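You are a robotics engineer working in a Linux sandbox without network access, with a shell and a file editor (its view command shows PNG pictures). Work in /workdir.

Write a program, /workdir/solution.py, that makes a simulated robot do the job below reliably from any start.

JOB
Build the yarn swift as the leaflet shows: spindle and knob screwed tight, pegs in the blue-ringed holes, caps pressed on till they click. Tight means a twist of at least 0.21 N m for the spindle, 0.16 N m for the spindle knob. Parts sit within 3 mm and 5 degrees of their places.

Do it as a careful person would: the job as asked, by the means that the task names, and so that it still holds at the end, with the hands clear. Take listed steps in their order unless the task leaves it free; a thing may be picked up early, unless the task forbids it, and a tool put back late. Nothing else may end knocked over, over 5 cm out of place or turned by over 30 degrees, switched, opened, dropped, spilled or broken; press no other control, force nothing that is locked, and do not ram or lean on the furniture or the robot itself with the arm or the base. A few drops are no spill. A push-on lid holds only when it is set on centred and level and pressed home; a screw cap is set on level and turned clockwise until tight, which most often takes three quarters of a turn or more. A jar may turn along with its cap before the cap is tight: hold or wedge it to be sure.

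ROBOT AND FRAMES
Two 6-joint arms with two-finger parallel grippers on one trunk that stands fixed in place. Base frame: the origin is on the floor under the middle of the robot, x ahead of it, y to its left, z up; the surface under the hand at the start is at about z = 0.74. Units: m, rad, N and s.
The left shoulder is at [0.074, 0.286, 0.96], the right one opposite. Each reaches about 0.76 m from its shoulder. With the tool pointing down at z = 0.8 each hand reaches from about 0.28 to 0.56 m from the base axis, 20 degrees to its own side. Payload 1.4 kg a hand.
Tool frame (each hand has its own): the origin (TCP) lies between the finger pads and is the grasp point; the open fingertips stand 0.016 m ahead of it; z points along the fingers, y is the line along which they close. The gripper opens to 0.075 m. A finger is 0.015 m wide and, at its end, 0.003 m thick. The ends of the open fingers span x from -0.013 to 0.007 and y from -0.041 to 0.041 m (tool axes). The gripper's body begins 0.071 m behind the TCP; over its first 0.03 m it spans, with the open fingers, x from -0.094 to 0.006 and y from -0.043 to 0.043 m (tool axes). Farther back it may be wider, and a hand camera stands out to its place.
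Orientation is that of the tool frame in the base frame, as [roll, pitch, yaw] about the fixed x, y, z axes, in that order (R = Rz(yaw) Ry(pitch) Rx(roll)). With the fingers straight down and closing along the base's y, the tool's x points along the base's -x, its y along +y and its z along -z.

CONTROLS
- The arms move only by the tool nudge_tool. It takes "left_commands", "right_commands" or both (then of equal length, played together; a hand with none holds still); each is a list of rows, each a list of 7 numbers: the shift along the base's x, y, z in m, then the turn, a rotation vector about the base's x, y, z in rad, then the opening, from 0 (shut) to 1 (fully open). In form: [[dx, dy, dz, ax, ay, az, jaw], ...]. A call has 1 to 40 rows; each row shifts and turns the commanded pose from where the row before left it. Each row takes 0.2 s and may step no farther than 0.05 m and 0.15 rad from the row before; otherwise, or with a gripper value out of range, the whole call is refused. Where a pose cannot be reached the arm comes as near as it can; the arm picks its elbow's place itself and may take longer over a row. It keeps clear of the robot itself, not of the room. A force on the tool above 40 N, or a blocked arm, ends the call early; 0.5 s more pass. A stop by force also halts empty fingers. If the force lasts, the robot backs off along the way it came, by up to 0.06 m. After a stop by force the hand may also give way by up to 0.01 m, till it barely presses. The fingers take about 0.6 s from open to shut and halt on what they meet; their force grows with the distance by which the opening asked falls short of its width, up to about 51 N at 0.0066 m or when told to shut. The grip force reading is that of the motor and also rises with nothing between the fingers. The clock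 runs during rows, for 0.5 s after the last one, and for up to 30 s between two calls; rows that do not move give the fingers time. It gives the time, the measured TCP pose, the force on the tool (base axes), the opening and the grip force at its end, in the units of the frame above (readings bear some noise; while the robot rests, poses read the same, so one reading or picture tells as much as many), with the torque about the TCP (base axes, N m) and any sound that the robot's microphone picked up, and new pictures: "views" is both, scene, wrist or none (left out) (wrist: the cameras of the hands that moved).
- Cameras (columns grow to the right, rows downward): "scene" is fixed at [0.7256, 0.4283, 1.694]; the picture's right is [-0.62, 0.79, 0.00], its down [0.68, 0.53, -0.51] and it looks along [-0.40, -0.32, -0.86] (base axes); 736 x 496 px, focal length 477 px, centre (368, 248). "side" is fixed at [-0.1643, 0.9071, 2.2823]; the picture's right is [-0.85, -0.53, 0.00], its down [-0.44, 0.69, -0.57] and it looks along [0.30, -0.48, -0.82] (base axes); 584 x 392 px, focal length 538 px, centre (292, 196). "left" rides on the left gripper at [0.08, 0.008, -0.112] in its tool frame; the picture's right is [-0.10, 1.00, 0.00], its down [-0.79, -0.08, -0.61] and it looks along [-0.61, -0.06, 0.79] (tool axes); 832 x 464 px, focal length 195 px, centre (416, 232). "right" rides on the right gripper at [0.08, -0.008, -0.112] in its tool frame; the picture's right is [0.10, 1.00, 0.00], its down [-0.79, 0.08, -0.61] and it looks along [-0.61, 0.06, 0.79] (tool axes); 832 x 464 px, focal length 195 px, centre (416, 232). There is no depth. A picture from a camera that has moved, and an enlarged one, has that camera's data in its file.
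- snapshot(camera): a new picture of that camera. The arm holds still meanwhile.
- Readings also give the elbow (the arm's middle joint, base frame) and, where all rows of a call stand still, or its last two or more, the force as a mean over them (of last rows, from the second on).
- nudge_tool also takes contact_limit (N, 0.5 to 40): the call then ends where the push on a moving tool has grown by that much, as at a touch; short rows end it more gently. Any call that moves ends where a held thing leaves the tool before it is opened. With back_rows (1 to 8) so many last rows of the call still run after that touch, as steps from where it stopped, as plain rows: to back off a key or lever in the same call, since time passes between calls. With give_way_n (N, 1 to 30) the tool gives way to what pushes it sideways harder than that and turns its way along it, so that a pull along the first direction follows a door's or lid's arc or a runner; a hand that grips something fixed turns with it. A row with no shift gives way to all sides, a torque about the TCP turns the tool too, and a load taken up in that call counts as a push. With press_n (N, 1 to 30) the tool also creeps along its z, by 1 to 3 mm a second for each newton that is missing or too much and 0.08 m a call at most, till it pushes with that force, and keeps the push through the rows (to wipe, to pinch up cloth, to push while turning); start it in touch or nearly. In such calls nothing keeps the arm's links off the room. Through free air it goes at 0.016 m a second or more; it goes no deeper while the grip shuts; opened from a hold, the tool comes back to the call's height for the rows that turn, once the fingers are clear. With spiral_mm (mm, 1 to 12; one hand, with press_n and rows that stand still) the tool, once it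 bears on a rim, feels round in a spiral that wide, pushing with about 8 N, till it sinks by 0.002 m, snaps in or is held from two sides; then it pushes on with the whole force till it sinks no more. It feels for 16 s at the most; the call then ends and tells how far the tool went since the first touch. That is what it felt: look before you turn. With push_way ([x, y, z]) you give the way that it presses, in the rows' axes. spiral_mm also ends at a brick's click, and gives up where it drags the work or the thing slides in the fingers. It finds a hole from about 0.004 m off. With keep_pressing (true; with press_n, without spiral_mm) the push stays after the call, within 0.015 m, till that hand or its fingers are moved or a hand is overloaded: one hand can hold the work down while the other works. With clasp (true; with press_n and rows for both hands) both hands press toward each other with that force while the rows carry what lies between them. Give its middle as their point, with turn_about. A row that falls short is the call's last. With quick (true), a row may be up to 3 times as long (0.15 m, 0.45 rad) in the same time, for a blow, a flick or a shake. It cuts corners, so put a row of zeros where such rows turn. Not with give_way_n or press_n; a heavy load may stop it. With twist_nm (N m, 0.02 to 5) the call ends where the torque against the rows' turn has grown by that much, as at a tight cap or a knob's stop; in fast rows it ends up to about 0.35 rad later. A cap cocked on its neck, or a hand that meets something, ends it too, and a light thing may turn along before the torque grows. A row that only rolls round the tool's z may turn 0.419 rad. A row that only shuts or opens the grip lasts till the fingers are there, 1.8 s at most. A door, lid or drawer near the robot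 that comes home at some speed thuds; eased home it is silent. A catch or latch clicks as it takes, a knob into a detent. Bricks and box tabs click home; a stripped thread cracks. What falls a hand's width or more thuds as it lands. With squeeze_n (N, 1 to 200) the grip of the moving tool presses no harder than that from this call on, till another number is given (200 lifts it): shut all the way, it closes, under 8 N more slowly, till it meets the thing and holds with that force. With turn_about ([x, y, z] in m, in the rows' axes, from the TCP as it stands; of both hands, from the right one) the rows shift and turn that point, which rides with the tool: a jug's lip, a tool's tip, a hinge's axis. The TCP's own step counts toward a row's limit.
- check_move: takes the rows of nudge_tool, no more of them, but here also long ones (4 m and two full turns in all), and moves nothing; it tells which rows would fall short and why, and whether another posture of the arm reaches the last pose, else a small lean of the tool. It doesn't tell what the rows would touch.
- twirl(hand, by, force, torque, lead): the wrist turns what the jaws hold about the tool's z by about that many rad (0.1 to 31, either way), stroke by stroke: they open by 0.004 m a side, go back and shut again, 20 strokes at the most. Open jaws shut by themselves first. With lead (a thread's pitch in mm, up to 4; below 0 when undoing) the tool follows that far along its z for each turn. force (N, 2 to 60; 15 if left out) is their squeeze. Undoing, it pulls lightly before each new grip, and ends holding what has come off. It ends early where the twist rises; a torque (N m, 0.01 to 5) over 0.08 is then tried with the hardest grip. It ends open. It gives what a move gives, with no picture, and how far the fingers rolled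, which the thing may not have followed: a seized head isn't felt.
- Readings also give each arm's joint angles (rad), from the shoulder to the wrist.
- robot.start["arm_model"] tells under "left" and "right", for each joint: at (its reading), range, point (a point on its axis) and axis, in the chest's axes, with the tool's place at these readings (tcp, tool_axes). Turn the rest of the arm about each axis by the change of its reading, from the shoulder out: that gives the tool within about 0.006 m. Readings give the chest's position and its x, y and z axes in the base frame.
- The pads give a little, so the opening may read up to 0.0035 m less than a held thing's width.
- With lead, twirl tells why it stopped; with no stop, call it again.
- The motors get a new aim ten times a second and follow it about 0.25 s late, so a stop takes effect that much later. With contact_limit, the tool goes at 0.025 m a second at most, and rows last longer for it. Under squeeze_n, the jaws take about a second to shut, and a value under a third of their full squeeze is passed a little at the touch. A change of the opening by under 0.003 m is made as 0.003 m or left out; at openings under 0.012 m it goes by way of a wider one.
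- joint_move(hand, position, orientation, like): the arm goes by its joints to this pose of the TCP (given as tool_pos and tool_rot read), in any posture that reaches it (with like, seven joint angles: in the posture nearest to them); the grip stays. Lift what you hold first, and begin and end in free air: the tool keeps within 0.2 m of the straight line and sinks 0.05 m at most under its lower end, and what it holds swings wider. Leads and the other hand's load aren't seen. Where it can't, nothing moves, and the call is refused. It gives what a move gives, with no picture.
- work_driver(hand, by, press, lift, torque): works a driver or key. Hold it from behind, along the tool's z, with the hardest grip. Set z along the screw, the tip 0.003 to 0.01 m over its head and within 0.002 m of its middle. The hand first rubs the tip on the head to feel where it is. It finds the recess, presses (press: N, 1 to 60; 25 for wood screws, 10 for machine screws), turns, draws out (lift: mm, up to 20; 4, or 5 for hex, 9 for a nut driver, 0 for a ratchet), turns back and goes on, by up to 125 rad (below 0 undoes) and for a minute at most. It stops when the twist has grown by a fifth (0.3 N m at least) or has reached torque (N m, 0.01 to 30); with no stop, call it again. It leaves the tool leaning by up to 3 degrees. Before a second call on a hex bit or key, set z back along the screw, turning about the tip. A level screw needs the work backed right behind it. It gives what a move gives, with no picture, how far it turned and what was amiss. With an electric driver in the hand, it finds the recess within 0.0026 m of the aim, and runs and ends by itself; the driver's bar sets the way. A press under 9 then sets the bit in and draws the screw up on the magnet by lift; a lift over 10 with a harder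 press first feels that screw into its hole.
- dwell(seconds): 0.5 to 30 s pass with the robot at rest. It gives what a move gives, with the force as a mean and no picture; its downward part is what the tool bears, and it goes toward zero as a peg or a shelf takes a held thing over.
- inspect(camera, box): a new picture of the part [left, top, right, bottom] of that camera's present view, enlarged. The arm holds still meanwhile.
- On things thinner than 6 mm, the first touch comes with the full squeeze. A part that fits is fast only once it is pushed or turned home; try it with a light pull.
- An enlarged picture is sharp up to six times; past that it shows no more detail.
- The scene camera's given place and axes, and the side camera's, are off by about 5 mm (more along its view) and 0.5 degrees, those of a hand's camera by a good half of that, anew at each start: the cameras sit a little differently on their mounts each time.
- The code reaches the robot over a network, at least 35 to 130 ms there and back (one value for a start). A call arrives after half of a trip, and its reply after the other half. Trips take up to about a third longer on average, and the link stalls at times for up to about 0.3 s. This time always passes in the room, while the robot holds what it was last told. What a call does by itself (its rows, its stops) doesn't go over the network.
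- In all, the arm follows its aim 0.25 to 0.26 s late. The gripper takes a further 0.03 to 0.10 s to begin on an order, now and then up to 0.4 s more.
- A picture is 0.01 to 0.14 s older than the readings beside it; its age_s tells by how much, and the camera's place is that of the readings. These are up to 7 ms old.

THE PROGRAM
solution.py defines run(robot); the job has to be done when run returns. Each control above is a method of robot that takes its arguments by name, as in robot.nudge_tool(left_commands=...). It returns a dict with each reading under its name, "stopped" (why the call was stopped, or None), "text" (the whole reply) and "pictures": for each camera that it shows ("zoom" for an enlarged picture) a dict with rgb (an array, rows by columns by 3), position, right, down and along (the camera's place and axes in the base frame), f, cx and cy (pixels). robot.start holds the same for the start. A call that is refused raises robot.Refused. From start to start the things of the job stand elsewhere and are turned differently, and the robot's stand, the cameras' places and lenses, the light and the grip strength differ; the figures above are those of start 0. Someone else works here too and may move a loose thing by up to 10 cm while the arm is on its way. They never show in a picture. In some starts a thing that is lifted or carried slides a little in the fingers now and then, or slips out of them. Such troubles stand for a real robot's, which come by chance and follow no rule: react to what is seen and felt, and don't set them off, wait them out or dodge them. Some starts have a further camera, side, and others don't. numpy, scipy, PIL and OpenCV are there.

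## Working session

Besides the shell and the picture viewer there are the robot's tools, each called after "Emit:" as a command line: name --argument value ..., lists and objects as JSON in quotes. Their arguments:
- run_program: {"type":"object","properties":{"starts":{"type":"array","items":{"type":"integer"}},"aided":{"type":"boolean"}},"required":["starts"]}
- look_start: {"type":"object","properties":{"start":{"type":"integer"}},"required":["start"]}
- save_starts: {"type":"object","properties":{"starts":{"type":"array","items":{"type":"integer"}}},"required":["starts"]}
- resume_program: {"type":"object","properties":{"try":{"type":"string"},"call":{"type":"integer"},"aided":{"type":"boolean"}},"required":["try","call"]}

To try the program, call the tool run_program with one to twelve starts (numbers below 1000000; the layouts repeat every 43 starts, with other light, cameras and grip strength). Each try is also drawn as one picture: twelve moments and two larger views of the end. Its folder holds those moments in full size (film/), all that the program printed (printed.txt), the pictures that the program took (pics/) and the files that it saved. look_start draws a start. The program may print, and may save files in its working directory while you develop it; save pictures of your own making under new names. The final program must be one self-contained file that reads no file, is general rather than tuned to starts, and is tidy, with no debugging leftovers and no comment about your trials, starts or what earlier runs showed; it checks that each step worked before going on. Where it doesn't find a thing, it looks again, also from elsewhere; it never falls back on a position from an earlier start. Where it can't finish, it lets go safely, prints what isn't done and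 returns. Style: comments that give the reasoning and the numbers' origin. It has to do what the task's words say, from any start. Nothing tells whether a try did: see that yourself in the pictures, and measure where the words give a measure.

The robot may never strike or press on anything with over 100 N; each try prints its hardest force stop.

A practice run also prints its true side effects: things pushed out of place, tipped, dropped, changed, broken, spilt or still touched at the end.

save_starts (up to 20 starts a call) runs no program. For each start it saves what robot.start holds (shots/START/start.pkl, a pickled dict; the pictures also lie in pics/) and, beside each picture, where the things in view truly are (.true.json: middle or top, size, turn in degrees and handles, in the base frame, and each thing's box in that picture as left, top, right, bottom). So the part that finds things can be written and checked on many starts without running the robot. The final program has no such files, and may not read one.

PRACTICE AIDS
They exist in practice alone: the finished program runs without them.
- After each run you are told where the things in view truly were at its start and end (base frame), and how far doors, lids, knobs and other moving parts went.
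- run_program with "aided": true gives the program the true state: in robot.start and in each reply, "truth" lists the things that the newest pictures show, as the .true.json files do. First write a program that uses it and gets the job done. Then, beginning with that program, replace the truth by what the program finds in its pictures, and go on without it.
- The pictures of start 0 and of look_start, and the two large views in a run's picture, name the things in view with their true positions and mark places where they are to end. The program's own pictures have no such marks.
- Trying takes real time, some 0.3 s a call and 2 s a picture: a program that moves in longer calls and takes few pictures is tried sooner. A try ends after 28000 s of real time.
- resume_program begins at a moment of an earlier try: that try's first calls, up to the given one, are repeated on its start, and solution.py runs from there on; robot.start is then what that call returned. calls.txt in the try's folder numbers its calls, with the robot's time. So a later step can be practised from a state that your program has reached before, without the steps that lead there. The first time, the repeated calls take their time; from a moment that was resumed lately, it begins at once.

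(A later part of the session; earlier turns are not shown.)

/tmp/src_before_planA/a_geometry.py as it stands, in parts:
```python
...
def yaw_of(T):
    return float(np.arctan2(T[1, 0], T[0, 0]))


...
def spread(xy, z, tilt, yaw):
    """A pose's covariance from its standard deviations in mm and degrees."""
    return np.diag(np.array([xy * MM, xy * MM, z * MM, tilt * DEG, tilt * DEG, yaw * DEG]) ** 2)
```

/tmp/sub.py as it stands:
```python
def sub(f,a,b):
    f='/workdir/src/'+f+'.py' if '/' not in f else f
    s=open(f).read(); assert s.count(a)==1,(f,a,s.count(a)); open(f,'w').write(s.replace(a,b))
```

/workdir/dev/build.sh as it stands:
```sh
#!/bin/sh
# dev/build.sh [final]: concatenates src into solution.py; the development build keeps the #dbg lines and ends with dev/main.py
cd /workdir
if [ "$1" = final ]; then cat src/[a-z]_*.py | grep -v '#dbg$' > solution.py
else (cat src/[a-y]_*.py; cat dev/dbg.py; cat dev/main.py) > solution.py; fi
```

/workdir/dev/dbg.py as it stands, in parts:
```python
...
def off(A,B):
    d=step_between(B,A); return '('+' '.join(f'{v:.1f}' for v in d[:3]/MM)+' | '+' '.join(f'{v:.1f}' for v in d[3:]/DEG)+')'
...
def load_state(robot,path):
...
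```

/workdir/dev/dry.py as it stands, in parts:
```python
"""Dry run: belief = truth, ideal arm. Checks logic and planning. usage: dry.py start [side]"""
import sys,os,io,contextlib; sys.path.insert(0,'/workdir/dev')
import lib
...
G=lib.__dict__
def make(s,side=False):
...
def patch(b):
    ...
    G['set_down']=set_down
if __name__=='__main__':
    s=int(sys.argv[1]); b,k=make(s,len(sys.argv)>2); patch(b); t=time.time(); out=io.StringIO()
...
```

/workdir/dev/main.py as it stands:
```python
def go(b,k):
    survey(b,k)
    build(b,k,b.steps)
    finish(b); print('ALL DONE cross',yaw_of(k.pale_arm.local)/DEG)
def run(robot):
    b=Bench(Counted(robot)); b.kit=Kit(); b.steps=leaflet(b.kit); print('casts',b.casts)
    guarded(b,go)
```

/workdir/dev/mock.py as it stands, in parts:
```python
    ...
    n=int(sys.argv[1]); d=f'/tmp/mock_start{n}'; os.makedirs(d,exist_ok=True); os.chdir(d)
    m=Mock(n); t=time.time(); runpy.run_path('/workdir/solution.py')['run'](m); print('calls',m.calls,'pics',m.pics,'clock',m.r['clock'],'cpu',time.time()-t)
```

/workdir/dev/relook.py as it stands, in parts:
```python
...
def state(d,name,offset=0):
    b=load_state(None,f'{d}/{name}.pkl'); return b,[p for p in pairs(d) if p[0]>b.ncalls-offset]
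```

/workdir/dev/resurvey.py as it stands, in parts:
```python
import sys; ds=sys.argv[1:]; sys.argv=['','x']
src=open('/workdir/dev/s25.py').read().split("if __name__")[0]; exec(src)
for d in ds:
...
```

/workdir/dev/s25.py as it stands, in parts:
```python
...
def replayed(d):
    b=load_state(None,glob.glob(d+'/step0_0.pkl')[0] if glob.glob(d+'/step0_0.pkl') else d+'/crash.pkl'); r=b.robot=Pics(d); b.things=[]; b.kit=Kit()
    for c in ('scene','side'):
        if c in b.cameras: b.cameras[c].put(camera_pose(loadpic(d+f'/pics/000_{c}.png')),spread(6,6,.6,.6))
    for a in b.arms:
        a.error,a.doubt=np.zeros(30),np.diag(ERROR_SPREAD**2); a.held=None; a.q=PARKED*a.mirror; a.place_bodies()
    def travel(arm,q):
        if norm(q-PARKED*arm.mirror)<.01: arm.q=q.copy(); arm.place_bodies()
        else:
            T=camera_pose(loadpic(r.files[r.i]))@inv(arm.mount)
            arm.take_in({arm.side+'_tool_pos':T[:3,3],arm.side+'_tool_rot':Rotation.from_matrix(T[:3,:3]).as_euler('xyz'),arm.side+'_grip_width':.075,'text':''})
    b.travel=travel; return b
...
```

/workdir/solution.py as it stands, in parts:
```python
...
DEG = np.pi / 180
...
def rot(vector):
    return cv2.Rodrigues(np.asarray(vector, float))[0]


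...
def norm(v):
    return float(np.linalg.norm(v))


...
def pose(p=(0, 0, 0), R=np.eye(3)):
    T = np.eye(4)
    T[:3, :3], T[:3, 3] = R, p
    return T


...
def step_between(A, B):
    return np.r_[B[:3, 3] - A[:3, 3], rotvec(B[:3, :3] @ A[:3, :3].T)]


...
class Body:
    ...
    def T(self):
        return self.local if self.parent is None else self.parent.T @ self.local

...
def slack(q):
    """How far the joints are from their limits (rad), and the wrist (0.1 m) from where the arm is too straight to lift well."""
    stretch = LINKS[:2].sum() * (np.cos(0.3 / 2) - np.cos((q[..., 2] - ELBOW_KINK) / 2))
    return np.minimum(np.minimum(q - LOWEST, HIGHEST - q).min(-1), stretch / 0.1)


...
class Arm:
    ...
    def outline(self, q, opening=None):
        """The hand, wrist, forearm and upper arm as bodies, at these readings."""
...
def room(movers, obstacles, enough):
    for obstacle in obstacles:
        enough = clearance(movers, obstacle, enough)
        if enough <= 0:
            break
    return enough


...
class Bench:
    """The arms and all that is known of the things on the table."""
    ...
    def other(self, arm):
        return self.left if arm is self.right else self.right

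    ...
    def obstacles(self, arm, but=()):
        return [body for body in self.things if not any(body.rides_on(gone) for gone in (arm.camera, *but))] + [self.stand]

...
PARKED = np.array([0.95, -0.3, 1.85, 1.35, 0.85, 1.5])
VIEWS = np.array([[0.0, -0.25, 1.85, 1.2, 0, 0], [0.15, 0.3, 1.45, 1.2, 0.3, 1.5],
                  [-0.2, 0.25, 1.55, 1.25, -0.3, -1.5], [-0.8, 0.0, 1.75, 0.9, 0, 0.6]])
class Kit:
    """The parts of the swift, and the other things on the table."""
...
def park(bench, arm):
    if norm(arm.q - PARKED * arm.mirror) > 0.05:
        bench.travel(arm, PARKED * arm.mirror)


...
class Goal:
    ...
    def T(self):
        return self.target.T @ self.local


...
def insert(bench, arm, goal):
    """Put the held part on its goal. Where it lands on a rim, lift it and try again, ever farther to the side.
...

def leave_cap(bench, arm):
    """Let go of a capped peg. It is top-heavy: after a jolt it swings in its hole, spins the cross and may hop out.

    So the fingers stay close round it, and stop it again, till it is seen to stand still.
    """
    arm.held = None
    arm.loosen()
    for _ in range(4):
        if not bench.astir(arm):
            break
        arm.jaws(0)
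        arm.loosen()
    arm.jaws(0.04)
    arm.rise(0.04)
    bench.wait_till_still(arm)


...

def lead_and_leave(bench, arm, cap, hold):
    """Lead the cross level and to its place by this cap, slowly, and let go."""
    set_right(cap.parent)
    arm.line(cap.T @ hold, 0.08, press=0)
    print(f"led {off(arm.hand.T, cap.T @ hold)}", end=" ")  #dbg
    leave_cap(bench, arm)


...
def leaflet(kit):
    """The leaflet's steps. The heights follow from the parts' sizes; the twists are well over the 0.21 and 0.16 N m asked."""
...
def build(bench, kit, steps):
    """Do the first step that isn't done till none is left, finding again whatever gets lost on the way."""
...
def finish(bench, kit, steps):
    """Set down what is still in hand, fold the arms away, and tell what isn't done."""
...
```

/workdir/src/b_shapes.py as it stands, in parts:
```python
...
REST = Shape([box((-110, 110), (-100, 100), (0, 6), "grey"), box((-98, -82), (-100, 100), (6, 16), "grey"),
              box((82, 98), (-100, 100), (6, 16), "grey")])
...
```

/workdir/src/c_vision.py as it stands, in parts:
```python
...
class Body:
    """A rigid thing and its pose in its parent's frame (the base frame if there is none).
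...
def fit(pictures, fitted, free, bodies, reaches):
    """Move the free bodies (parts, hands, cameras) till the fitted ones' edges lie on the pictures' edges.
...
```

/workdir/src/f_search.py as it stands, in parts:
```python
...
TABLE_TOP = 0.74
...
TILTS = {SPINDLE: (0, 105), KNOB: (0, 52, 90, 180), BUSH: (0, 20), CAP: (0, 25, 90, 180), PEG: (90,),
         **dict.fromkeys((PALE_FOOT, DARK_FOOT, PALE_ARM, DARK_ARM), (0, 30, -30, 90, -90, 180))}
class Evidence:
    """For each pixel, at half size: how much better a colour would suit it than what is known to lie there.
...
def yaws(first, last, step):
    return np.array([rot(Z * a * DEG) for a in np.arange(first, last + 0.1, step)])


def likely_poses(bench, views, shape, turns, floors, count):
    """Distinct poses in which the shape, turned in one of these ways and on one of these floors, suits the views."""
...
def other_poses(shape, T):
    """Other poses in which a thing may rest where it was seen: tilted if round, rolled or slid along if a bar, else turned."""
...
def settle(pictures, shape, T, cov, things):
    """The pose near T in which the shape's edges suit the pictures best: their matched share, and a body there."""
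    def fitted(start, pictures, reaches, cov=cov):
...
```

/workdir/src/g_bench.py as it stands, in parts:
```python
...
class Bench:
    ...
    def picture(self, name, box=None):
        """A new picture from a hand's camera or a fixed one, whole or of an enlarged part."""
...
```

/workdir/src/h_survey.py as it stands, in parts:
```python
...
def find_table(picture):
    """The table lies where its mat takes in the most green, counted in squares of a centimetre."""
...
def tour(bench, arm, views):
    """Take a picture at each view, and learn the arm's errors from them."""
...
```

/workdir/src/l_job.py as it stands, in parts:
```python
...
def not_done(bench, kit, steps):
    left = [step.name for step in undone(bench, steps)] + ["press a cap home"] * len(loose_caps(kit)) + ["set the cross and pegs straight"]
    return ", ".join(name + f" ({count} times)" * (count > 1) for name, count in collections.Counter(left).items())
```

```bash
cd /workdir && sh dev/build.sh final && python3 -m py_compile solution.py && wc -l solution.py && grep -n "dbg\|print(" solution.py; 
cat > /tmp/c6.py <<'E'
import sys; sys.path.insert(0,'/workdir/dev'); s=int(sys.argv[1]); sys.argv=sys.argv[:2]
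import lib
# the final build in place of the sources
exec(compile(open('/workdir/solution.py').read(),'solution.py','exec'),lib.__dict__)
src=open('/workdir/dev/dry.py').read().split("if __name__")[0]; exec(src)
b,k=make(s); patch(b); t=time.time()
out=io.StringIO()
with contextlib.redirect_stdout(out):
    for a in b.arms: park(b,a)
    build(b,k,b.steps)
print(s,'built',time.time()-t,[l for l in out.getvalue().split('\n') if l and 'ROWS' not in l][:5])
# a leaning peg, kept so by the looks till it has been led upright
for peg in k.pegs:
    lean=rot(rot(Z*b.random.uniform(0,6.3))[0]*8*DEG); state={'lean':True}
    def look(self,arm,at,points):
        if state['lean']: peg.local=peg.goal.local@pose(R=lean)
        return {x:1.0 for x in at}
    Bench.look=look; ll=G.setdefault('_ll',G['lead_and_leave'])
    def led(bench,arm,cap,hold):
        p=arm.hand.T.copy(); state['lean']=False; assert cap.parent is peg
        lc=G['leave_cap']
        def leave(bench,arm): print('  moved',step_between(p,arm.hand.T)[:3].round(3),round(norm(step_between(p,arm.hand.T)[3:])/DEG),arm.side); lc(bench,arm)
        G['leave_cap']=leave; ll(bench,arm,cap,hold); G['leave_cap']=lc
    G['lead_and_leave']=led
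    build(b,k,b.steps)
finish(b); print(not_done(b,k,b.steps),'|',not_done(b,Kit(),leaflet(Kit())))
worst=1
for a in b.arms:
    for i in range(150):
        for q in VIEWS+b.random.uniform(-.15,.15,VIEWS.shape)*[2,.5,.5,1,1,2]:
            q=q*a.mirror; g=room(a.outline(q)[:3],b.obstacles(a)+b.other(a).outline(PARKED*b.other(a).mirror),.1)
            if g<worst: worst=g; wq=q.round(2),slack(q)
print('worst room',worst,wq)
E
(OMP_NUM_THREADS=1 python3 /tmp/c6.py 0 > /tmp/o1.txt 2>&1 &
OMP_NUM_THREADS=1 python3 /tmp/c6.py 7 > /tmp/o2.txt 2>&1; wait); cat /tmp/o1.txt /tmp/o2.txt
```

```text
2356 solution.py
2325:            print("Starting the step anew:", trouble)
2339:            print("The hands aren't clear yet:", trouble)
2353:        print("The swift is built.")
2355:        print(f"Giving up: {error!r}. Not done: {not_done(bench, kit, steps)}.")
0 built 22.512762784957886 []
  moved [-0.01  0.02  0.  ] 8 right
  moved [-0.01  0.01  0.  ] 8 left
  moved [ 0.02 -0.    0.  ] 8 right
  moved [-0.02 -0.01  0.  ] 8 left
set the cross and pegs straight | lay the pale foot, fit the dark foot, screw the spindle on, fit the bush, fit the pale arm, fit the dark arm, screw the knob on, fit a peg (4 times), set a cap on (4 times), press a cap home (4 times), set the cross and pegs straight
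worst room 0.020307867204302395 (array([ 0.84,  0.05,  1.81,  1.04,  0.15, -0.39]), np.float64(0.49075133675214877))
7 built 22.09409189224243 []
  moved [ 0.01 -0.02  0.  ] 8 right
  moved [-0.02  0.    0.  ] 8 left
  moved [ 0.02 -0.    0.  ] 8 right
  moved [-0.01  0.01  0.  ] 8 right
set the cross and pegs straight | lay the pale foot, fit the dark foot, screw the spindle on, fit the bush, fit the pale arm, fit the dark arm, screw the knob on, fit a peg (4 times), set a cap on (4 times), press a cap home (4 times), set the cross and pegs straight
worst room 0.014246674501046058 (array([ 0.82,  0.07,  1.82,  1.04,  0.14, -0.31]), np.float64(0.497625905228795))
```

```bash
cd /workdir && (OMP_NUM_THREADS=1 python3 /tmp/c4.py 041_start34 039_start24 039_start27 > /tmp/o1.txt 2>&1 &
OMP_NUM_THREADS=1 python3 /tmp/c4.py 041_start29 035_start10 039_start22 > /tmp/o2.txt 2>&1; wait); cat /tmp/o1.txt /tmp/o2.txt
```

```text
== 041_start34
OLD
    leaflet 0.88 rack 0.87 pale foot 0.90 pale arm 0.79 dark foot 0.85 dark arm 0.83
    leaflet 0.95 rack 0.89 pale foot 0.92 pale arm 0.78 dark foot 0.86 dark arm 0.83 rest 0.89
    cap 0.90 cap 0.94 cap 0.92 cap 0.81 bush 0.90 spindle 0.88 knob 0.97
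calibrate left 0.57 0.39 0.57 0.57 0.57 0.39 0.57 0.57
calibrate right 0.77 0.79 0.79 0.78 0.77 0.79 0.79 0.78
leaflet 0.86 rack 0.83 pale foot 0.82 pale arm 0.77 dark foot 0.85 dark arm 0.80 rest 0.87
calibrate left 0.84 0.84 0.84 0.84 0.84 0.84 0.84 0.84
calibrate right 0.94 0.92 0.94 0.94 0.93 0.92 0.93 0.93
leaflet 0.95 rack 0.89 pale foot 0.93 pale arm 0.78 dark foot 0.86 dark arm 0.82 rest 0.91
cap 0.97 cap 0.92 cap 0.91 cap 0.77 bush 0.89 spindle 0.88 knob 0.97
  arms [('  4', -4), ('  4', -4)] moved [] 19 19 80s
== 039_start24
OLD
    leaflet 0.94 rack 0.82 pale foot 0.92 pale arm 0.60 dark foot 0.78 dark arm 0.82 rest 0.65
    cap 0.73 cap 0.82 cap 0.85 cap 0.82 bush 0.77 spindle 0.60 knob 0.79
    cap 0.76 cap 0.80 cap 0.87 cap 0.82 bush 0.77 spindle 0.64 knob 0.88
calibrate left 0.66 0.68 0.66 0.31 0.66 0.68 0.66 0.31
calibrate right 0.61 0.59 0.61 0.14 0.61 0.59 0.61 0.14
leaflet 0.87 rack 0.84 pale foot 0.74 pale arm 0.68 dark foot 0.66 dark arm 0.65 rest 0.70
calibrate left 0.71 0.71 0.71 0.71 0.71 0.71 0.71 0.72
calibrate right 0.83 0.84 0.83 0.83 0.83 0.84 0.83 0.84
leaflet 0.98 rack 0.88 pale foot 0.95 pale arm 0.73 dark foot 0.81 dark arm 0.80 rest 0.87
cap 0.83 cap 0.86 cap 0.89 cap 0.91 bush 0.94 spindle 0.72 knob 0.77
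  arms [('  8', -5), ('  3', -1)] moved [('cap', 2.6), ('knob', 6.2)] 19 19 98s
== 039_start27
OLD
    cap 0.95 cap 0.74 cap 0.77 cap 0.80 bush 0.90 spindle 0.80 knob 1.00
calibrate left 0.70 0.75 0.73 0.15 0.70 0.75 0.73 0.15
calibrate right 0.58 0.59 0.58 0.20 0.58 0.59 0.58 0.20
leaflet 0.91 rack 0.92 pale foot 0.76 pale arm 0.82 dark foot 0.91 dark arm 0.77 rest 0.75
calibrate left 0.88 0.88 0.88 0.88 0.87 0.88 0.88 0.88
calibrate right 0.92 0.91 0.91 0.91 0.91 0.91 0.91 0.91
leaflet 0.97 rack 0.91 pale foot 0.96 pale arm 0.87 dark foot 0.97 dark arm 0.83 rest 0.87
cap 0.85 cap 0.86 cap 0.94 cap 0.90 bush 0.92 spindle 0.83 knob 1.00
  arms [('  4', -1), ('  4', 0)] moved [('table', 3.3), ('leaflet', 3.6), ('rack', 3.3), ('pale foot', 3.4), ('pale arm', 3.0), ('dark foot', 3.3), ('dark arm', 3.3), ('rest', 3.5), ('peg', 3.2), ('peg', 3.2), ('peg', 3.2), ('peg', 3.2), ('cap', 3.2), ('cap', 3.5), ('cap', 3.5), ('cap', 3.2), ('bush', 3.5), ('spindle', 3.1), ('knob', 3.3)] 19 19 87s
== 041_start29
OLD
    leaflet 0.97 rack 0.89 pale foot 0.86 pale arm 0.83 dark foot 0.87 dark arm 0.78 rest 0.86
    cap 0.85 cap 0.93 cap 0.91 cap 0.89 bush 0.86 spindle 0.88 knob 0.88
calibrate left 0.68 0.69 0.68 0.68 0.68 0.69 0.68 0.68
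calibrate right 0.74 0.76 0.76 0.75 0.74 0.76 0.76 0.75
leaflet 0.98 rack 0.90 pale foot 0.83 pale arm 0.89 dark foot 0.91 dark arm 0.81 rest 0.50
leaflet 0.98 rack 0.90 pale foot 0.89 pale arm 0.90 dark foot 0.91 dark arm 0.83 rest 0.47
calibrate left 0.90 0.90 0.90 0.90 0.90 0.90 0.90 0.90
calibrate right 0.89 0.88 0.89 0.89 0.88 0.88 0.89 0.89
leaflet 0.99 rack 0.90 pale foot 0.91 pale arm 0.90 dark foot 0.91 dark arm 0.83 rest 0.48
leaflet 0.98 rack 0.92 pale foot 0.92 pale arm 0.89 dark foot 0.92 dark arm 0.83 rest 0.50
cap 0.91 cap 0.88 cap 0.98 cap 0.87 bush 0.84 spindle 0.84 knob 0.90
  arms [('  4', -4), ('  2', -4)] moved [('dark arm', 2.0)] 18 19 94s
== 035_start10
OLD
    cap 0.89 cap 0.89 cap 0.85 cap 0.86 bush 0.97 spindle 0.85 knob 0.97
calibrate left 0.72 0.70 0.69 0.72 0.72 0.70 0.69 0.72
calibrate right 0.66 0.67 0.67 0.69 0.66 0.67 0.67 0.69
leaflet 0.97 rack 0.93 pale foot 0.97 pale arm 0.89 dark foot 0.83 dark arm 0.81 rest 0.85
calibrate left 0.86 0.86 0.86 0.86 0.86 0.86 0.86 0.86
calibrate right 0.94 0.94 0.95 0.94 0.94 0.94 0.94 0.94
leaflet 0.98 rack 0.91 pale foot 0.97 pale arm 0.88 dark foot 0.91 dark arm 0.81 rest 0.89
cap 0.91 cap 0.96 cap 0.90 cap 0.92 bush 0.96 spindle 0.85 knob 0.97
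  arms [('  3', -1), ('  5', -4)] moved [('dark foot', 3.1)] 19 19 90s
== 039_start22
OLD
    leaflet 0.97 rack 0.86 pale foot 0.97 pale arm 0.68 dark foot 0.86 dark arm 0.77 rest 0.77
    cap 0.77 cap 0.92 cap 0.84 cap 0.81 bush 0.80 spindle 0.77 knob 0.98
calibrate left 0.68 0.70 0.69 0.37 0.68 0.70 0.69 0.37
calibrate right 0.68 0.66 0.67 0.69 0.68 0.66 0.67 0.69
leaflet 0.97 rack 0.86 pale foot 0.97 pale arm 0.67 dark foot 0.86 dark arm 0.76 rest 0.80
calibrate left 0.81 0.81 0.81 0.81 0.81 0.81 0.81 0.82
calibrate right 0.87 0.87 0.87 0.86 0.84 0.87 0.87 0.87
leaflet 0.97 rack 0.86 pale foot 0.98 pale arm 0.69 dark foot 0.88 dark arm 0.76 rest 0.79
cap 0.89 cap 0.83 cap 0.84 cap 0.80 bush 0.80 spindle 0.75 knob 0.98
  arms [('  3', -5), ('  7', -6)] moved [] 19 19 88s
```

```bash
cd /workdir && cat > /tmp/c7.py <<'E'
import sys; ds=sys.argv[1:]; sys.argv=['','x']
src=open('/workdir/dev/s25.py').read().split("if __name__")[0]; exec(src)
d='/workdir/runs/041_start29'
b=replayed(d); o=load_state(None,d+'/step0_0.pkl'); old=o.kit.rest
pictures=[b.picture('scene')]; b.things=[find_table(pictures[0])]
pictures+=[s.picture for a in b.arms for s in tour(b,a,VIEWS)]
b.things+=[t for t in o.things[1:] if t.name not in('rest',)]
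views=[Evidence(p,b.things) for p in pictures]
print('old',old.p.round(3),yaw_of(old.T)/DEG, REST.low,REST.high)
for T in likely_poses(b,views,REST,yaws(-30,30,5),[TABLE_TOP],6):
    s,t=settle(pictures,REST,T,spread(25,.3,.1,4),b.things)
    print(off(T,old.T),'->',off(t.T,old.T),round(s,2))
E
OMP_NUM_THREADS=1 python3 /tmp/c7.py; grep -n -B3 -A8 "^REST" src/b_shapes.py
```

```text
calibrate left 0.68 0.69 0.68 0.68 0.68 0.69 0.68 0.68
calibrate right 0.74 0.76 0.76 0.75 0.74 0.76 0.76 0.75
old [0.36 0.38 0.74] -0.0566752863461648 [-0.11 -0.1   0.  ] [0.11 0.1  0.02]
(-9.5 28.8 -0.0 | -0.0 0.1 -21.5) -> (-7.4 11.0 0.0 | -0.0 0.1 -7.8) 0.45
132-RACK_PLATE = 8 * MM
133-RACK_HOLES = np.array([(110, y, 10) for y in (-75, -25, 25, 75)]) * MM
134-FULL_RACK = Shape(RACK.solids + [Solid((solid.corners + hole) / MM, "pale") for hole in RACK_HOLES for solid in PEG.solids[1:2]])
135:REST = Shape([box((-110, 110), (-100, 100), (0, 6), "grey"), box((-98, -82), (-100, 100), (6, 16), "grey"),
136-              box((82, 98), (-100, 100), (6, 16), "grey")])
137-TABLE = Shape([box((-386, 386), (-626, 626), (-20, 0), "mat"), box((-398, 398), (-638, 638), (-20, -0.3), "pale")])
138-LEAFLET = Shape([Solid([(x + back, y, z) for x, z in ((0, 0), (150, 262)) for back in (0, 5) for y in (-210, 210)], "paper"),
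139-                 Solid([(x, y, z) for x, z in ((10, 0), (195, 0), (130, 210)) for y in (-205, 205)], None)])
140-
141-
142-# The point between the pads, 7.5 mm short of the fingertips, that is brought onto a part's axis.
143-PAD = np.array([-1, 0, 7]) * MM
```

```bash
cd /workdir && ls src keep && grep -n "yaws(" src/*.py && cat /tmp/c7.py | head -50
```

```text
keep:
src_035
src_039
src_041

src:
a_geometry.py
b_shapes.py
c_vision.py
d_kinematics.py
e_arm.py
f_search.py
g_bench.py
h_survey.py
i_plan.py
j_hands.py
k_fitting.py
l_job.py
z_run.py
src/f_search.py:63:def yaws(first, last, step):
src/f_search.py:108:        turns = [turn @ rot(Y * tilt * DEG) for tilt in TILTS[shape] for turn in yaws(0, 330 if tilt % 180 else 0, 30)]
src/f_search.py:112:        turns = yaws(-15, 15, 5) @ T[:3, :3]
src/f_search.py:195:            turns = yaws(0, 170, 10) @ rot(Y * 90 * DEG) if shape is PEG else yaws(0, 0, 1)
src/f_search.py:199:            turns, floors, cov = yaws(0, 175, 5), [TABLE_TOP, TABLE_TOP + REST.high[2]], spread(25, 8, 8, 4)
src/f_search.py:201:            turns, floors, cov = yaws(-30, 30, 5), [TABLE_TOP], spread(25, 0.3, 0.1, 4)
src/g_bench.py:117:            starts, cov = [body.T @ pose(R=rot(turn[0] * 7 * DEG)) for turn in yaws(0, 315, 45)], spread(0.3, 0.5, 2, 1)
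import sys; ds=sys.argv[1:]; sys.argv=['','x']
src=open('/workdir/dev/s25.py').read().split("if __name__")[0]; exec(src)
d='/workdir/runs/041_start29'
b=replayed(d); o=load_state(None,d+'/step0_0.pkl'); old=o.kit.rest
pictures=[b.picture('scene')]; b.things=[find_table(pictures[0])]
pictures+=[s.picture for a in b.arms for s in tour(b,a,VIEWS)]
b.things+=[t for t in o.things[1:] if t.name not in('rest',)]
views=[Evidence(p,b.things) for p in pictures]
print('old',old.p.round(3),yaw_of(old.T)/DEG, REST.low,REST.high)
for T in likely_poses(b,views,REST,yaws(-30,30,5),[TABLE_TOP],6):
    s,t=settle(pictures,REST,T,spread(25,.3,.1,4),b.things)
    print(off(T,old.T),'->',off(t.T,old.T),round(s,2))
```

```bash
cd /workdir && sed -n 55,225p src/f_search.py
```

```text
        return np.clip(self.standing[index] - self.cost[index, colours], -0.5, 1) * inside, inside


def support(views, points, colours):
    """How well the views bear out these colours at each row of points: each view adds 1 at best."""
    return np.sum([view.at(points, colours)[0].mean(-1) for view in views], 0)


def yaws(first, last, step):
    return np.array([rot(Z * a * DEG) for a in np.arange(first, last + 0.1, step)])


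def likely_poses(bench, views, shape, turns, floors, count):
    """Distinct poses in which the shape, turned in one of these ways and on one of these floors, suits the views."""
    (points, colours), random = shape.filling, bench.random
    points = points - shape.bulk
    step = np.clip(np.sort(shape.high - shape.low)[1] / 3, 0.006, 0.05)
    # The table's rim is left out: its glare can look like any pale part.
    mat = np.meshgrid(*(np.arange(-half, half, step) for half in TABLE.high[:2] - 0.025), 0)
    grid = apply(bench.things[0].T, np.stack(mat, -1).reshape(-1, 3))[:, :2]
    heights = -((shape.corners - shape.bulk) @ turns.transpose(0, 2, 1))[..., 2].min(1)

    # Only places near the shape's main colour are worth trying in every turn.
    places = np.vstack([np.c_[grid, np.full(len(grid), floor)] for floor in floors])
    around = random.normal(0, step, (12, 3)) * [1, 1, 0] + Z * heights.mean()
    promise = np.sum([view.at(places[:, None] + around, np.bincount(colours).argmax())[0].clip(0).sum(1) for view in views], 0)
    places = places[np.argsort(-promise)[:max(300, 200000 // (len(turns) * 60))]]
    middles = np.vstack([places + Z * height for height in heights])
    scores = np.concatenate([support(views, places[:, None] + Z * height + points[:60] @ turn.T, colours[:60])
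                             for turn, height in zip(turns, heights)])

    # Each of the best is bettered by drawing poses round it, ever closer, and taking the mean of the best.
    poses = []
    for _ in range(4 * count):
        if len(poses) == count or scores.max() <= 0:
            break
        middle, turn = middles[scores.argmax()], turns[scores.argmax() // len(places)]
        first = middle
        for size in (1, 0.8, 0.5, 0.3, 0.15):
            tries = middle + random.normal(0, size * (shape.high - shape.low) / 6, (60, 3)) @ turn.T * [1, 1, 0]
            spins = Rotation.from_rotvec(random.normal(0, size * 0.05, (60, 1)) * Z).as_matrix() @ turn
            top = np.argsort(-support(views, tries[:, None] + points @ spins.transpose(0, 2, 1), colours))[:6]
            middle, turn = tries[top].mean(0), Rotation.from_matrix(spins[top]).mean().as_matrix()
        for place in (first, middle):
            scores[np.all(np.abs((middles - place) @ turn) < (shape.high - shape.low) / 3 + step, 1)] = 0
        if all(norm(apply(T, shape.bulk) - middle) > 0.015 for T in poses):
            poses.append(pose(middle - turn @ shape.bulk, turn))
    return poses


def other_poses(shape, T):
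    """Other poses in which a thing may rest where it was seen: tilted if round, rolled or slid along if a bar, else turned."""
    if shape.is_round:
        turns = [turn @ rot(Y * tilt * DEG) for tilt in TILTS[shape] for turn in yaws(0, 330 if tilt % 180 else 0, 30)]
    elif shape in TILTS:
        turns = [T[:3, :3] @ rot(X * roll * DEG) for roll in TILTS[shape]]
    else:
        turns = yaws(-15, 15, 5) @ T[:3, :3]
    slides = np.arange(-0.105, 0.11, 0.015) if shape in TILTS and not shape.is_round else []
    return [pose(apply(T, shape.bulk) - turn @ shape.bulk, turn) for turn in turns] + [T @ pose(X * slide) for slide in slides]


def gaps_under(points, things):
    """How high each point is over the table, a plate or a bar of the swift."""
    eye = points.mean(0) + 10 * Z
    floors = [thing for thing in things if thing.shape in (TABLE, RACK, REST)
              or (thing.goal and not thing.shape.is_round and thing.middle[2] < points[:, 2].min())]
    return np.minimum(trace(floors, eye, unit(points - eye))[0] - np.linalg.norm(points - eye, axis=1), points[:, 2] - TABLE_TOP)


def resting(body, things):
    """The body's pose at rest, and how sure that is: flat if it is then borne all round, else let down at its tilt."""
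    tilt = angle(body.axis, Z)
    if not 40 * DEG < tilt < 140 * DEG:
        T = turned(body.T, swing(body.axis, Z * np.sign(body.axis[2])), body.middle)
        points = apply(T, body.shape.points)
        # An upright peg stands in a hole, on its shoulder.
        points = points[np.abs(points[:, 2] - points[:, 2].min() - TENON * (body.shape is PEG)) < 0.1 * MM]
        gaps = gaps_under(points, things)
        borne = (points - body.middle)[gaps < gaps.min() + 1 * MM]
        around = np.sort(np.arctan2(borne[:, 1], borne[:, 0]))
        if np.diff(around, append=around[0] + 2 * np.pi).max() < 178 * DEG:
            return shifted(T, -Z * gaps.min()), spread(5, 0.7, 0.3, 3)
    more = min(np.array(TILTS[body.shape]) * DEG - tilt, key=abs)
    T = turned(body.T, rot(unit(np.cross(Z, body.axis)) * more * (body.shape.is_round and abs(more) < 10 * DEG)), body.middle)
    return shifted(T, -Z * gaps_under(apply(T, body.shape.points), things).min()), spread(5, 0.7, 2, 3)


def overlap(a, b):
    """The share of one body's bulk that lies inside another."""
    points = apply(inv(b.T) @ a.T, a.shape.filling[0])
    return np.mean(np.any([solid.height(points).max(1) < 0 for solid in b.shape.solids], 0))


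def proof(shape, share):
    """What a matched share is worth. Half of a peg's edges fit along any pale bar."""
    return share ** 2 if shape is PEG else share


def settle(pictures, shape, T, cov, things):
    """The pose near T in which the shape's edges suit the pictures best: their matched share, and a body there."""
    def fitted(start, pictures, reaches, cov=cov):
        trial = Body("trial", shape, start, cov=cov)
        share, count = fit(pictures, [trial], [trial], things + [trial], reaches)[trial]
        # Few edges prove little, a part seldom lies on its side or its back, and it never sinks into the table.
        seldom = angle(trial.axis, Z) > (135 if shape in (SPINDLE, KNOB, PEG) else 60) * DEG
        sunk = max(0, TABLE_TOP - apply(trial.T, shape.corners)[:, 2].min() - 0.03 * shape.radius)
        matched[trial] = share * count
        return proof(shape, share) * count / (count + 10) * (0.75 if seldom else 1) / (1 + (sunk / 0.01) ** 2), trial

    def sharpness(picture):
        distance = max(0.05, (T[:3, 3] - picture.camera.p) @ picture.camera.axis)
        return picture.holds(picture.project(T[:3, 3])) * picture.f / distance

    def share(trial):
        return trial[0]

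    reaches, matched = (8, 4, 2, 1) if shape.is_round else (40, 20, 10, 5, 2), {}
    best = fitted(T, pictures, reaches)
    guess = Body("guess", shape, T)
    if best[0] < (0.75 if shape in TILTS else 0.6):
        nearest = sorted(pictures, key=sharpness)[-3:]
        starts = other_poses(shape, T if shape.is_round else best[1].T)
        trials = sorted((fitted(start, nearest, (8, 4)) for start in starts), key=share)
        other = max((fitted(trial.T, pictures, reaches[-4:]) for _, trial in trials[-4:]), key=share)
        # A pose doesn't win by hiding the edges that don't suit it.
        best = other if other[0] > best[0] + 0.04 and matched[other[1]] > 0.8 * matched[best[1]] else best
    if shape in TILTS:
        # A small part's tilt shows badly, so one that seems tilted is also tried as it was first guessed.
        rests = [resting(body, things) for body in (best[1], guess)[:1 + (shape.is_round and angle(best[1].axis, guess.axis) > 5 * DEG)]]
        trial = max((fitted(T, pictures, reaches[-4:] if shape.is_round else reaches[-3:], cov) for T, cov in rests), key=share)
        best = trial if trial[0] > best[0] - 0.12 and trial[1].p[2] > best[1].p[2] - 0.02 else best
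    return best


def find(bench, views, bodies, spare):
    """Seek bodies of one colour at the likeliest places, with so many to spare, and give them those that suit them best together."""
    options = {}
    for shape in dict.fromkeys(body.shape for body in bodies):
        if shape.is_round:
            turns = yaws(0, 170, 10) @ rot(Y * 90 * DEG) if shape is PEG else yaws(0, 0, 1)
            tops = {round(bar.p[2] + bar.shape.solids[0].corners[:, 2].max(), 2) for bar in bench.things if bar.goal and not bar.shape.is_round}
            floors, cov = [TABLE_TOP, TABLE_TOP + RACK_PLATE, *tops], spread(6, 6, 15, 15)
        elif shape in TILTS:
            turns, floors, cov = yaws(0, 175, 5), [TABLE_TOP, TABLE_TOP + REST.high[2]], spread(25, 8, 8, 4)
        else:
            turns, floors, cov = yaws(-30, 30, 5), [TABLE_TOP], spread(25, 0.3, 0.1, 4)
        options[shape] = [(0.1, None)]
        # A peg that has slipped may have dropped into a hole.
        holes = [thing.T @ pose(hole) for thing in bench.things if shape is PEG
                 for hole in {RACK: RACK_HOLES, PALE_ARM: BLUE_HOLES, DARK_ARM: BLUE_HOLES}.get(thing.shape, ())]
        for T in likely_poses(bench, views, shape, turns, floors, len(bodies) + spare) + holes:
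            share, trial = settle([view.picture for view in views], shape, T, cov, bench.things)
            points, colours = shape.filling
            gain, seen = np.sum([np.mean(view.at(apply(trial.T, points), colours), 1) for view in views], 0)
            if max(overlap(trial, body) for body in bench.things) < 0.3 or shape not in TILTS:
                options[shape].append((share * np.sqrt(max(0, gain) / (seen + 0.3)), trial))

    @functools.cache
    def apart(a, b):
        return None in (a, b) or max(overlap(a, b), overlap(b, a)) < 0.15

    choices = [choice for choice in itertools.product(*(options[body.shape] for body in bodies))
               if all(apart(a, b) for (_, a), (_, b) in itertools.combinations(choice, 2))]
    for body, (_, trial) in zip(bodies, max(choices, key=lambda choice: sum(score for score, _ in choice))):
        if trial:
            body.put(trial.T, trial.cov)
            body.play = trial.play
            bench.things.append(body)
            for view in views:
                view.add(body)
```

```bash
cd /workdir && python3 - <<'E'
exec(open('/tmp/sub.py').read())
sub('f_search', "turns = yaws(-15, 15, 5) @ T[:3, :3]", "turns = yaws(-30, 30, 5) @ T[:3, :3]")
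E
sh dev/build.sh >/dev/null 2>&1; time OMP_NUM_THREADS=1 timeout 150 python3 /tmp/c7.py
```

```text
calibrate left 0.68 0.69 0.68 0.68 0.68 0.69 0.68 0.68
calibrate right 0.74 0.76 0.76 0.75 0.74 0.76 0.76 0.75
old [0.36 0.38 0.74] -0.0566752863461648 [-0.11 -0.1   0.  ] [0.11 0.1  0.02]
(-9.5 28.8 -0.0 | -0.0 0.1 -21.5) -> (-7.4 11.0 0.0 | -0.0 0.1 -7.8) 0.45
real	0m7.205s
user	0m6.892s
sys	0m0.228s
```

```bash
cd /workdir && cat >> /tmp/c7.py <<'E'
s,t=settle(pictures,REST,old.T,spread(25,.3,.1,4),b.things); print('true',off(t.T,old.T),round(s,2))
T=likely_poses(b,views,REST,yaws(-30,30,5),[TABLE_TOP],6)[0]
for T2 in other_poses(REST,T):
    trial=Body('t',REST,T2,cov=spread(25,.3,.1,4))
    r=fit(pictures,[trial],[trial],b.things+[trial],(40,20,10,5,2))[trial]
    print(off(T2,old.T),off(trial.T,old.T),np.round(r,2))
E
time OMP_NUM_THREADS=1 timeout 150 python3 /tmp/c7.py; grep -n "REST\|rest" src/h_survey.py src/l_job.py src/i_plan.py src/g_bench.py | head -40
```

```text
calibrate left 0.68 0.69 0.68 0.68 0.68 0.69 0.68 0.68
calibrate right 0.74 0.76 0.76 0.75 0.74 0.76 0.76 0.75
old [0.36 0.38 0.74] -0.0566752863461648 [-0.11 -0.1   0.  ] [0.11 0.1  0.02]
(-9.5 28.8 -0.0 | -0.0 0.1 -21.5) -> (-7.4 11.0 0.0 | -0.0 0.1 -7.8) 0.45
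true (2.3 -0.6 0.1 | 0.1 0.0 0.5) 0.72
(-4.4 31.4 -0.0 | -0.0 0.1 -49.3) (-1.5 29.4 -0.0 | -0.0 0.1 -50.2) [  0.19 237.  ]
(-4.3 30.9 -0.0 | -0.0 0.1 -44.3) (-5.0 31.7 -0.0 | -0.0 0.1 -43.2) [  0.14 241.  ]
(-4.1 30.4 -0.0 | -0.0 0.1 -39.3) (-8.1 31.8 -0.0 | -0.0 0.1 -35.8) [  0.18 255.  ]
(-4.0 30.0 -0.0 | -0.0 0.1 -34.3) (-11.8 31.2 -0.0 | -0.0 0.1 -29.8) [  0.22 275.  ]
(-3.8 29.6 -0.0 | -0.0 0.1 -29.3) (-14.5 27.1 -0.0 | -0.0 0.1 -25.5) [  0.2 277. ]
(-3.5 29.2 -0.0 | -0.0 0.1 -24.3) (-11.9 22.8 0.0 | -0.0 0.1 -19.2) [  0.29 265.  ]
(-3.2 28.8 -0.0 | -0.0 0.1 -19.3) (-10.7 21.4 -0.0 | -0.0 0.1 -15.7) [  0.32 246.  ]
(-2.9 28.4 -0.0 | -0.0 0.1 -14.3) (-6.6 11.7 0.0 | -0.0 0.1 -7.8) [  0.43 256.  ]
(-2.6 28.1 -0.0 | -0.0 0.1 -9.3) (2.1 9.9 0.1 | -0.0 0.1 1.0) [  0.54 198.  ]
(-2.2 27.8 -0.0 | -0.0 0.1 -4.3) (2.0 11.3 0.1 | -0.0 0.1 1.1) [  0.55 194.  ]
(-1.8 27.5 -0.0 | -0.1 0.1 0.7) (1.8 17.4 0.0 | -0.0 0.1 1.4) [  0.54 159.  ]
(-1.4 27.3 -0.0 | -0.1 0.1 5.7) (1.8 15.9 0.0 | -0.0 0.1 1.4) [  0.51 175.  ]
(-1.0 27.1 -0.0 | -0.1 0.1 10.7) (2.4 5.8 -0.0 | -0.1 0.1 1.6) [  0.49 291.  ]
src/h_survey.py:20:        self.rack, self.rest, self.leaflet = Body("rack", FULL_RACK), Body("rest", REST), Body("leaflet", LEAFLET)
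src/h_survey.py:131:    large = [[kit.leaflet], [kit.rack], [kit.pale_foot, kit.pale_arm], [kit.dark_foot, kit.dark_arm], [kit.rest]]
src/h_survey.py:132:    find_all(large, [kit.rest])
src/h_survey.py:136:    find_all(large, [kit.rest])
src/l_job.py:51:        set_down(bench, arm, nearest_spin(PALE_FOOT, site, foot.T) @ arm.grasp)
src/i_plan.py:51:def nearest_spin(shape, goal, T):
src/i_plan.py:52:    """Of the poses that are as good as the goal, the one nearest to T."""
src/i_plan.py:143:    of a resting tilt, it rights itself. A bar would tip onto its side only beyond 59 degrees, so it is given 40.
src/i_plan.py:186:        """Draw resting poses on the open mat, at an easy distance from one of the arms, till there are so many."""
src/i_plan.py:212:            for (_, settings, _), (rest, chain) in zip(self.stops, lying):
src/i_plan.py:214:                    costs = stances.costs.min(1) + rest
src/i_plan.py:254:                (stances.costs.min() + rest, [(stances, 0)] + chain) for stances, (rest, chain) in zip(settings, self.routes()[1])],
src/g_bench.py:225:                    # The goal is given twice more, so that the arm has come to rest when it is read.
real	0m9.769s
user	0m9.484s
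sys	0m0.220s
```

```bash
cd /workdir && sed -i '/^s,t=settle(pictures,REST,old.T/,$d' /tmp/c7.py && cat >> /tmp/c7.py <<'E'
for k in range(4):
  for T in likely_poses(b,views,REST,yaws(-30,30,5),[TABLE_TOP],6):
    s,t=settle(pictures,REST,T,spread(25,.3,.1,4),b.things)
    s2,t2=settle(pictures,REST,t.T,spread(25,.3,.1,4),b.things)
    print(off(T,old.T),'->',off(t.T,old.T),round(s,2),'->',off(t2.T,old.T),round(s2,2))
E
time OMP_NUM_THREADS=1 timeout 150 python3 /tmp/c7.py; sed -n 95,150p src/h_survey.py
```

```text
calibrate left 0.68 0.69 0.68 0.68 0.68 0.69 0.68 0.68
calibrate right 0.74 0.76 0.76 0.75 0.74 0.76 0.76 0.75
old [0.36 0.38 0.74] -0.0566752863461648 [-0.11 -0.1   0.  ] [0.11 0.1  0.02]
(-9.5 28.8 -0.0 | -0.0 0.1 -21.5) -> (-7.4 11.0 0.0 | -0.0 0.1 -7.8) 0.45
(-3.2 28.8 -0.0 | -0.0 0.1 -19.3) -> (-5.7 9.3 0.1 | -0.1 0.1 -6.3) 0.44 -> (2.3 -0.5 0.2 | -0.0 0.1 0.6) 0.72
(-1.8 27.4 -0.0 | -0.0 0.1 -18.7) -> (2.4 2.2 0.0 | -0.0 0.1 1.9) 0.54 -> (2.5 -0.6 0.1 | 0.0 0.1 0.8) 0.69
(-5.5 28.9 -0.0 | -0.0 0.1 -19.3) -> (-7.5 10.1 0.0 | -0.0 0.1 -7.7) 0.42 -> (2.2 -0.6 0.1 | 0.0 0.1 0.4) 0.69
(-1.9 30.2 -0.0 | -0.0 0.1 -17.2) -> (2.0 11.1 0.2 | -0.0 0.1 1.0) 0.51 -> (2.4 -0.5 0.3 | -0.0 0.1 0.7) 0.72
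    views = [Evidence(picture, bench.things) for picture in pictures]
    for group in groups:
        find(bench, views, [body for body in group if body not in bench.things], 3 + 2 * attempt)
    found = [body for group in groups for body in group if body in bench.things]
    for body in found:
        body.cov = body.cov + spread(2, 0.5, 0.2, 0.5)
    for picture in pictures:
        picture.camera.cov = spread(4, 4, 0.6, 0.6)
    matches = fit(pictures, bench.things, found + [picture.camera for picture in pictures], bench.things, (8, 5, 3, 2))
    print(' '.join(f'{b.name} {matches[b][0]:.2f}' for b in found))  #dbg
    for body in found:
        share, count = matches[body]
        if proof(body.shape, share) < (0.62, 0.56, 0.48, 0.35)[attempt] or count < 15:
            bench.things.remove(body)
    return [body for group in groups for body in group if body not in bench.things]


def survey(bench, kit):
    """The table, as the scene camera sees it, is the frame in which all else is measured."""
    for arm in bench.arms:
        park(bench, arm)
    pictures = [bench.picture("scene")]
    bench.things, kit.rack.shape = [find_table(pictures[0])], FULL_RACK
    tours = {arm: tour(bench, arm, VIEWS) for arm in bench.arms}
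    pictures += [still.picture for stills in tours.values() for still in stills]

    def find_all(groups, needless=()):
        # The second round has better placed cameras; the later ones have new views as well.
        for number in range(4):
            if number > 1:
                pictures.extend(picture for arm in bench.arms for picture in other_views(bench, arm))
            missing = [body for body in find_groups(bench, pictures, groups, number) if not number or body not in needless]
            if not missing:
                return
        raise Trouble(f"the {missing[0].name} wasn't found")

    large = [[kit.leaflet], [kit.rack], [kit.pale_foot, kit.pale_arm], [kit.dark_foot, kit.dark_arm], [kit.rest]]
    find_all(large, [kit.rest])
    # The large things tell the arms' errors better than the table's edges alone, and are then placed better in turn.
    for arm, stills in tours.items():
        calibrate(bench, arm, stills)
    find_all(large, [kit.rest])
    kit.rack.shape = RACK
    for peg, hole in zip(kit.pegs, RACK_HOLES):
        peg.put(kit.rack.T @ pose(hole), spread(2, 1, 2, 2))
    bench.things += kit.pegs
    find_all([kit.caps, [kit.bush], [kit.spindle, kit.knob]])
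real	0m13.018s
user	0m12.713s
sys	0m0.238s
```

```bash
cd /workdir && python3 - <<'E'
exec(open('/tmp/sub.py').read())
sub('f_search', """    if shape in TILTS:
        # A small part's tilt""", """    if shape not in TILTS:
        # A fit stays near where it began, so a plate that was guessed far off takes a few fits to get there.
        for _ in range(3 * (best[0] < 0.6)):
            best = max(best, fitted(best[1].T, pictures, reaches), key=share)
    else:
        # A small part's tilt""")
E
sh dev/build.sh >/dev/null 2>&1; time OMP_NUM_THREADS=1 timeout 150 python3 /tmp/c7.py; grep -n "TILTS =" -A3 src/*.py
```

```text
calibrate left 0.68 0.69 0.68 0.68 0.68 0.69 0.68 0.68
calibrate right 0.74 0.76 0.76 0.75 0.74 0.76 0.76 0.75
old [0.36 0.38 0.74] -0.0566752863461648 [-0.11 -0.1   0.  ] [0.11 0.1  0.02]
(-9.5 28.8 -0.0 | -0.0 0.1 -21.5) -> (2.4 -0.6 0.2 | 0.1 0.1 0.7) 0.7
(-3.2 28.8 -0.0 | -0.0 0.1 -19.3) -> (2.3 -0.5 0.2 | -0.0 0.1 0.6) 0.72 -> (2.4 -0.5 0.4 | 0.0 0.1 0.7) 0.72
(-1.8 27.4 -0.0 | -0.0 0.1 -18.7) -> (2.5 -0.6 0.1 | 0.0 0.1 0.8) 0.69 -> (2.4 -0.6 0.3 | 0.1 0.1 0.8) 0.69
(-5.5 28.9 -0.0 | -0.0 0.1 -19.3) -> (2.3 -0.7 0.3 | 0.1 0.1 0.7) 0.7 -> (2.3 -0.7 0.4 | 0.1 0.2 0.7) 0.71
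(-1.9 30.2 -0.0 | -0.0 0.1 -17.2) -> (2.4 -0.5 0.3 | -0.0 0.1 0.7) 0.72 -> (2.3 -0.5 0.5 | -0.0 0.2 0.6) 0.72
src/f_search.py:7:TILTS = {SPINDLE: (0, 105), KNOB: (0, 52, 90, 180), BUSH: (0, 20), CAP: (0, 25, 90, 180), PEG: (90,),
src/f_search.py-8-         **dict.fromkeys((PALE_FOOT, DARK_FOOT, PALE_ARM, DARK_ARM), (0, 30, -30, 90, -90, 180))}
src/f_search.py-9-
src/f_search.py-10-
real	0m16.634s
user	0m16.113s
sys	0m0.230s
```

```bash
cd /workdir && grep -n "settle(" src/*.py; sh dev/build.sh final; python3 -m py_compile solution.py && wc -l solution.py && grep -n "#dbg\|print(" solution.py; rm -rf keep/src_042; cp -r src keep/src_042; cp solution.py keep/solution_042.py; (time OMP_NUM_THREADS=1 timeout 170 python3 /tmp/c6.py 0 2>&1 | tail -5)
```

```text
src/f_search.py:154:def settle(pictures, shape, T, cov, things):
src/f_search.py:211:            share, trial = settle([view.picture for view in views], shape, T, cov, bench.things)
src/j_hands.py:13:    share, trial = settle(pictures, body.shape, body.T, spread(8, 5, 10, 5), others)
2360 solution.py
2329:            print("Starting the step anew:", trouble)
2343:            print("The hands aren't clear yet:", trouble)
2357:        print("The swift is built.")
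2359:        print(f"Giving up: {error!r}. Not done: {not_done(bench, kit, steps)}.")
  moved [-0.01  0.01  0.  ] 8 left
  moved [ 0.02 -0.    0.  ] 8 right
  moved [-0.02 -0.01  0.  ] 8 left
set the cross and pegs straight | lay the pale foot, fit the dark foot, screw the spindle on, fit the bush, fit the pale arm, fit the dark arm, screw the knob on, fit a peg (4 times), set a cap on (4 times), press a cap home (4 times), set the cross and pegs straight
worst room 0.020307867204302395 (array([ 0.84,  0.05,  1.81,  1.04,  0.15, -0.39]), np.float64(0.49075133675214877))
real	0m27.889s
user	0m27.467s
sys	0m0.073s
```

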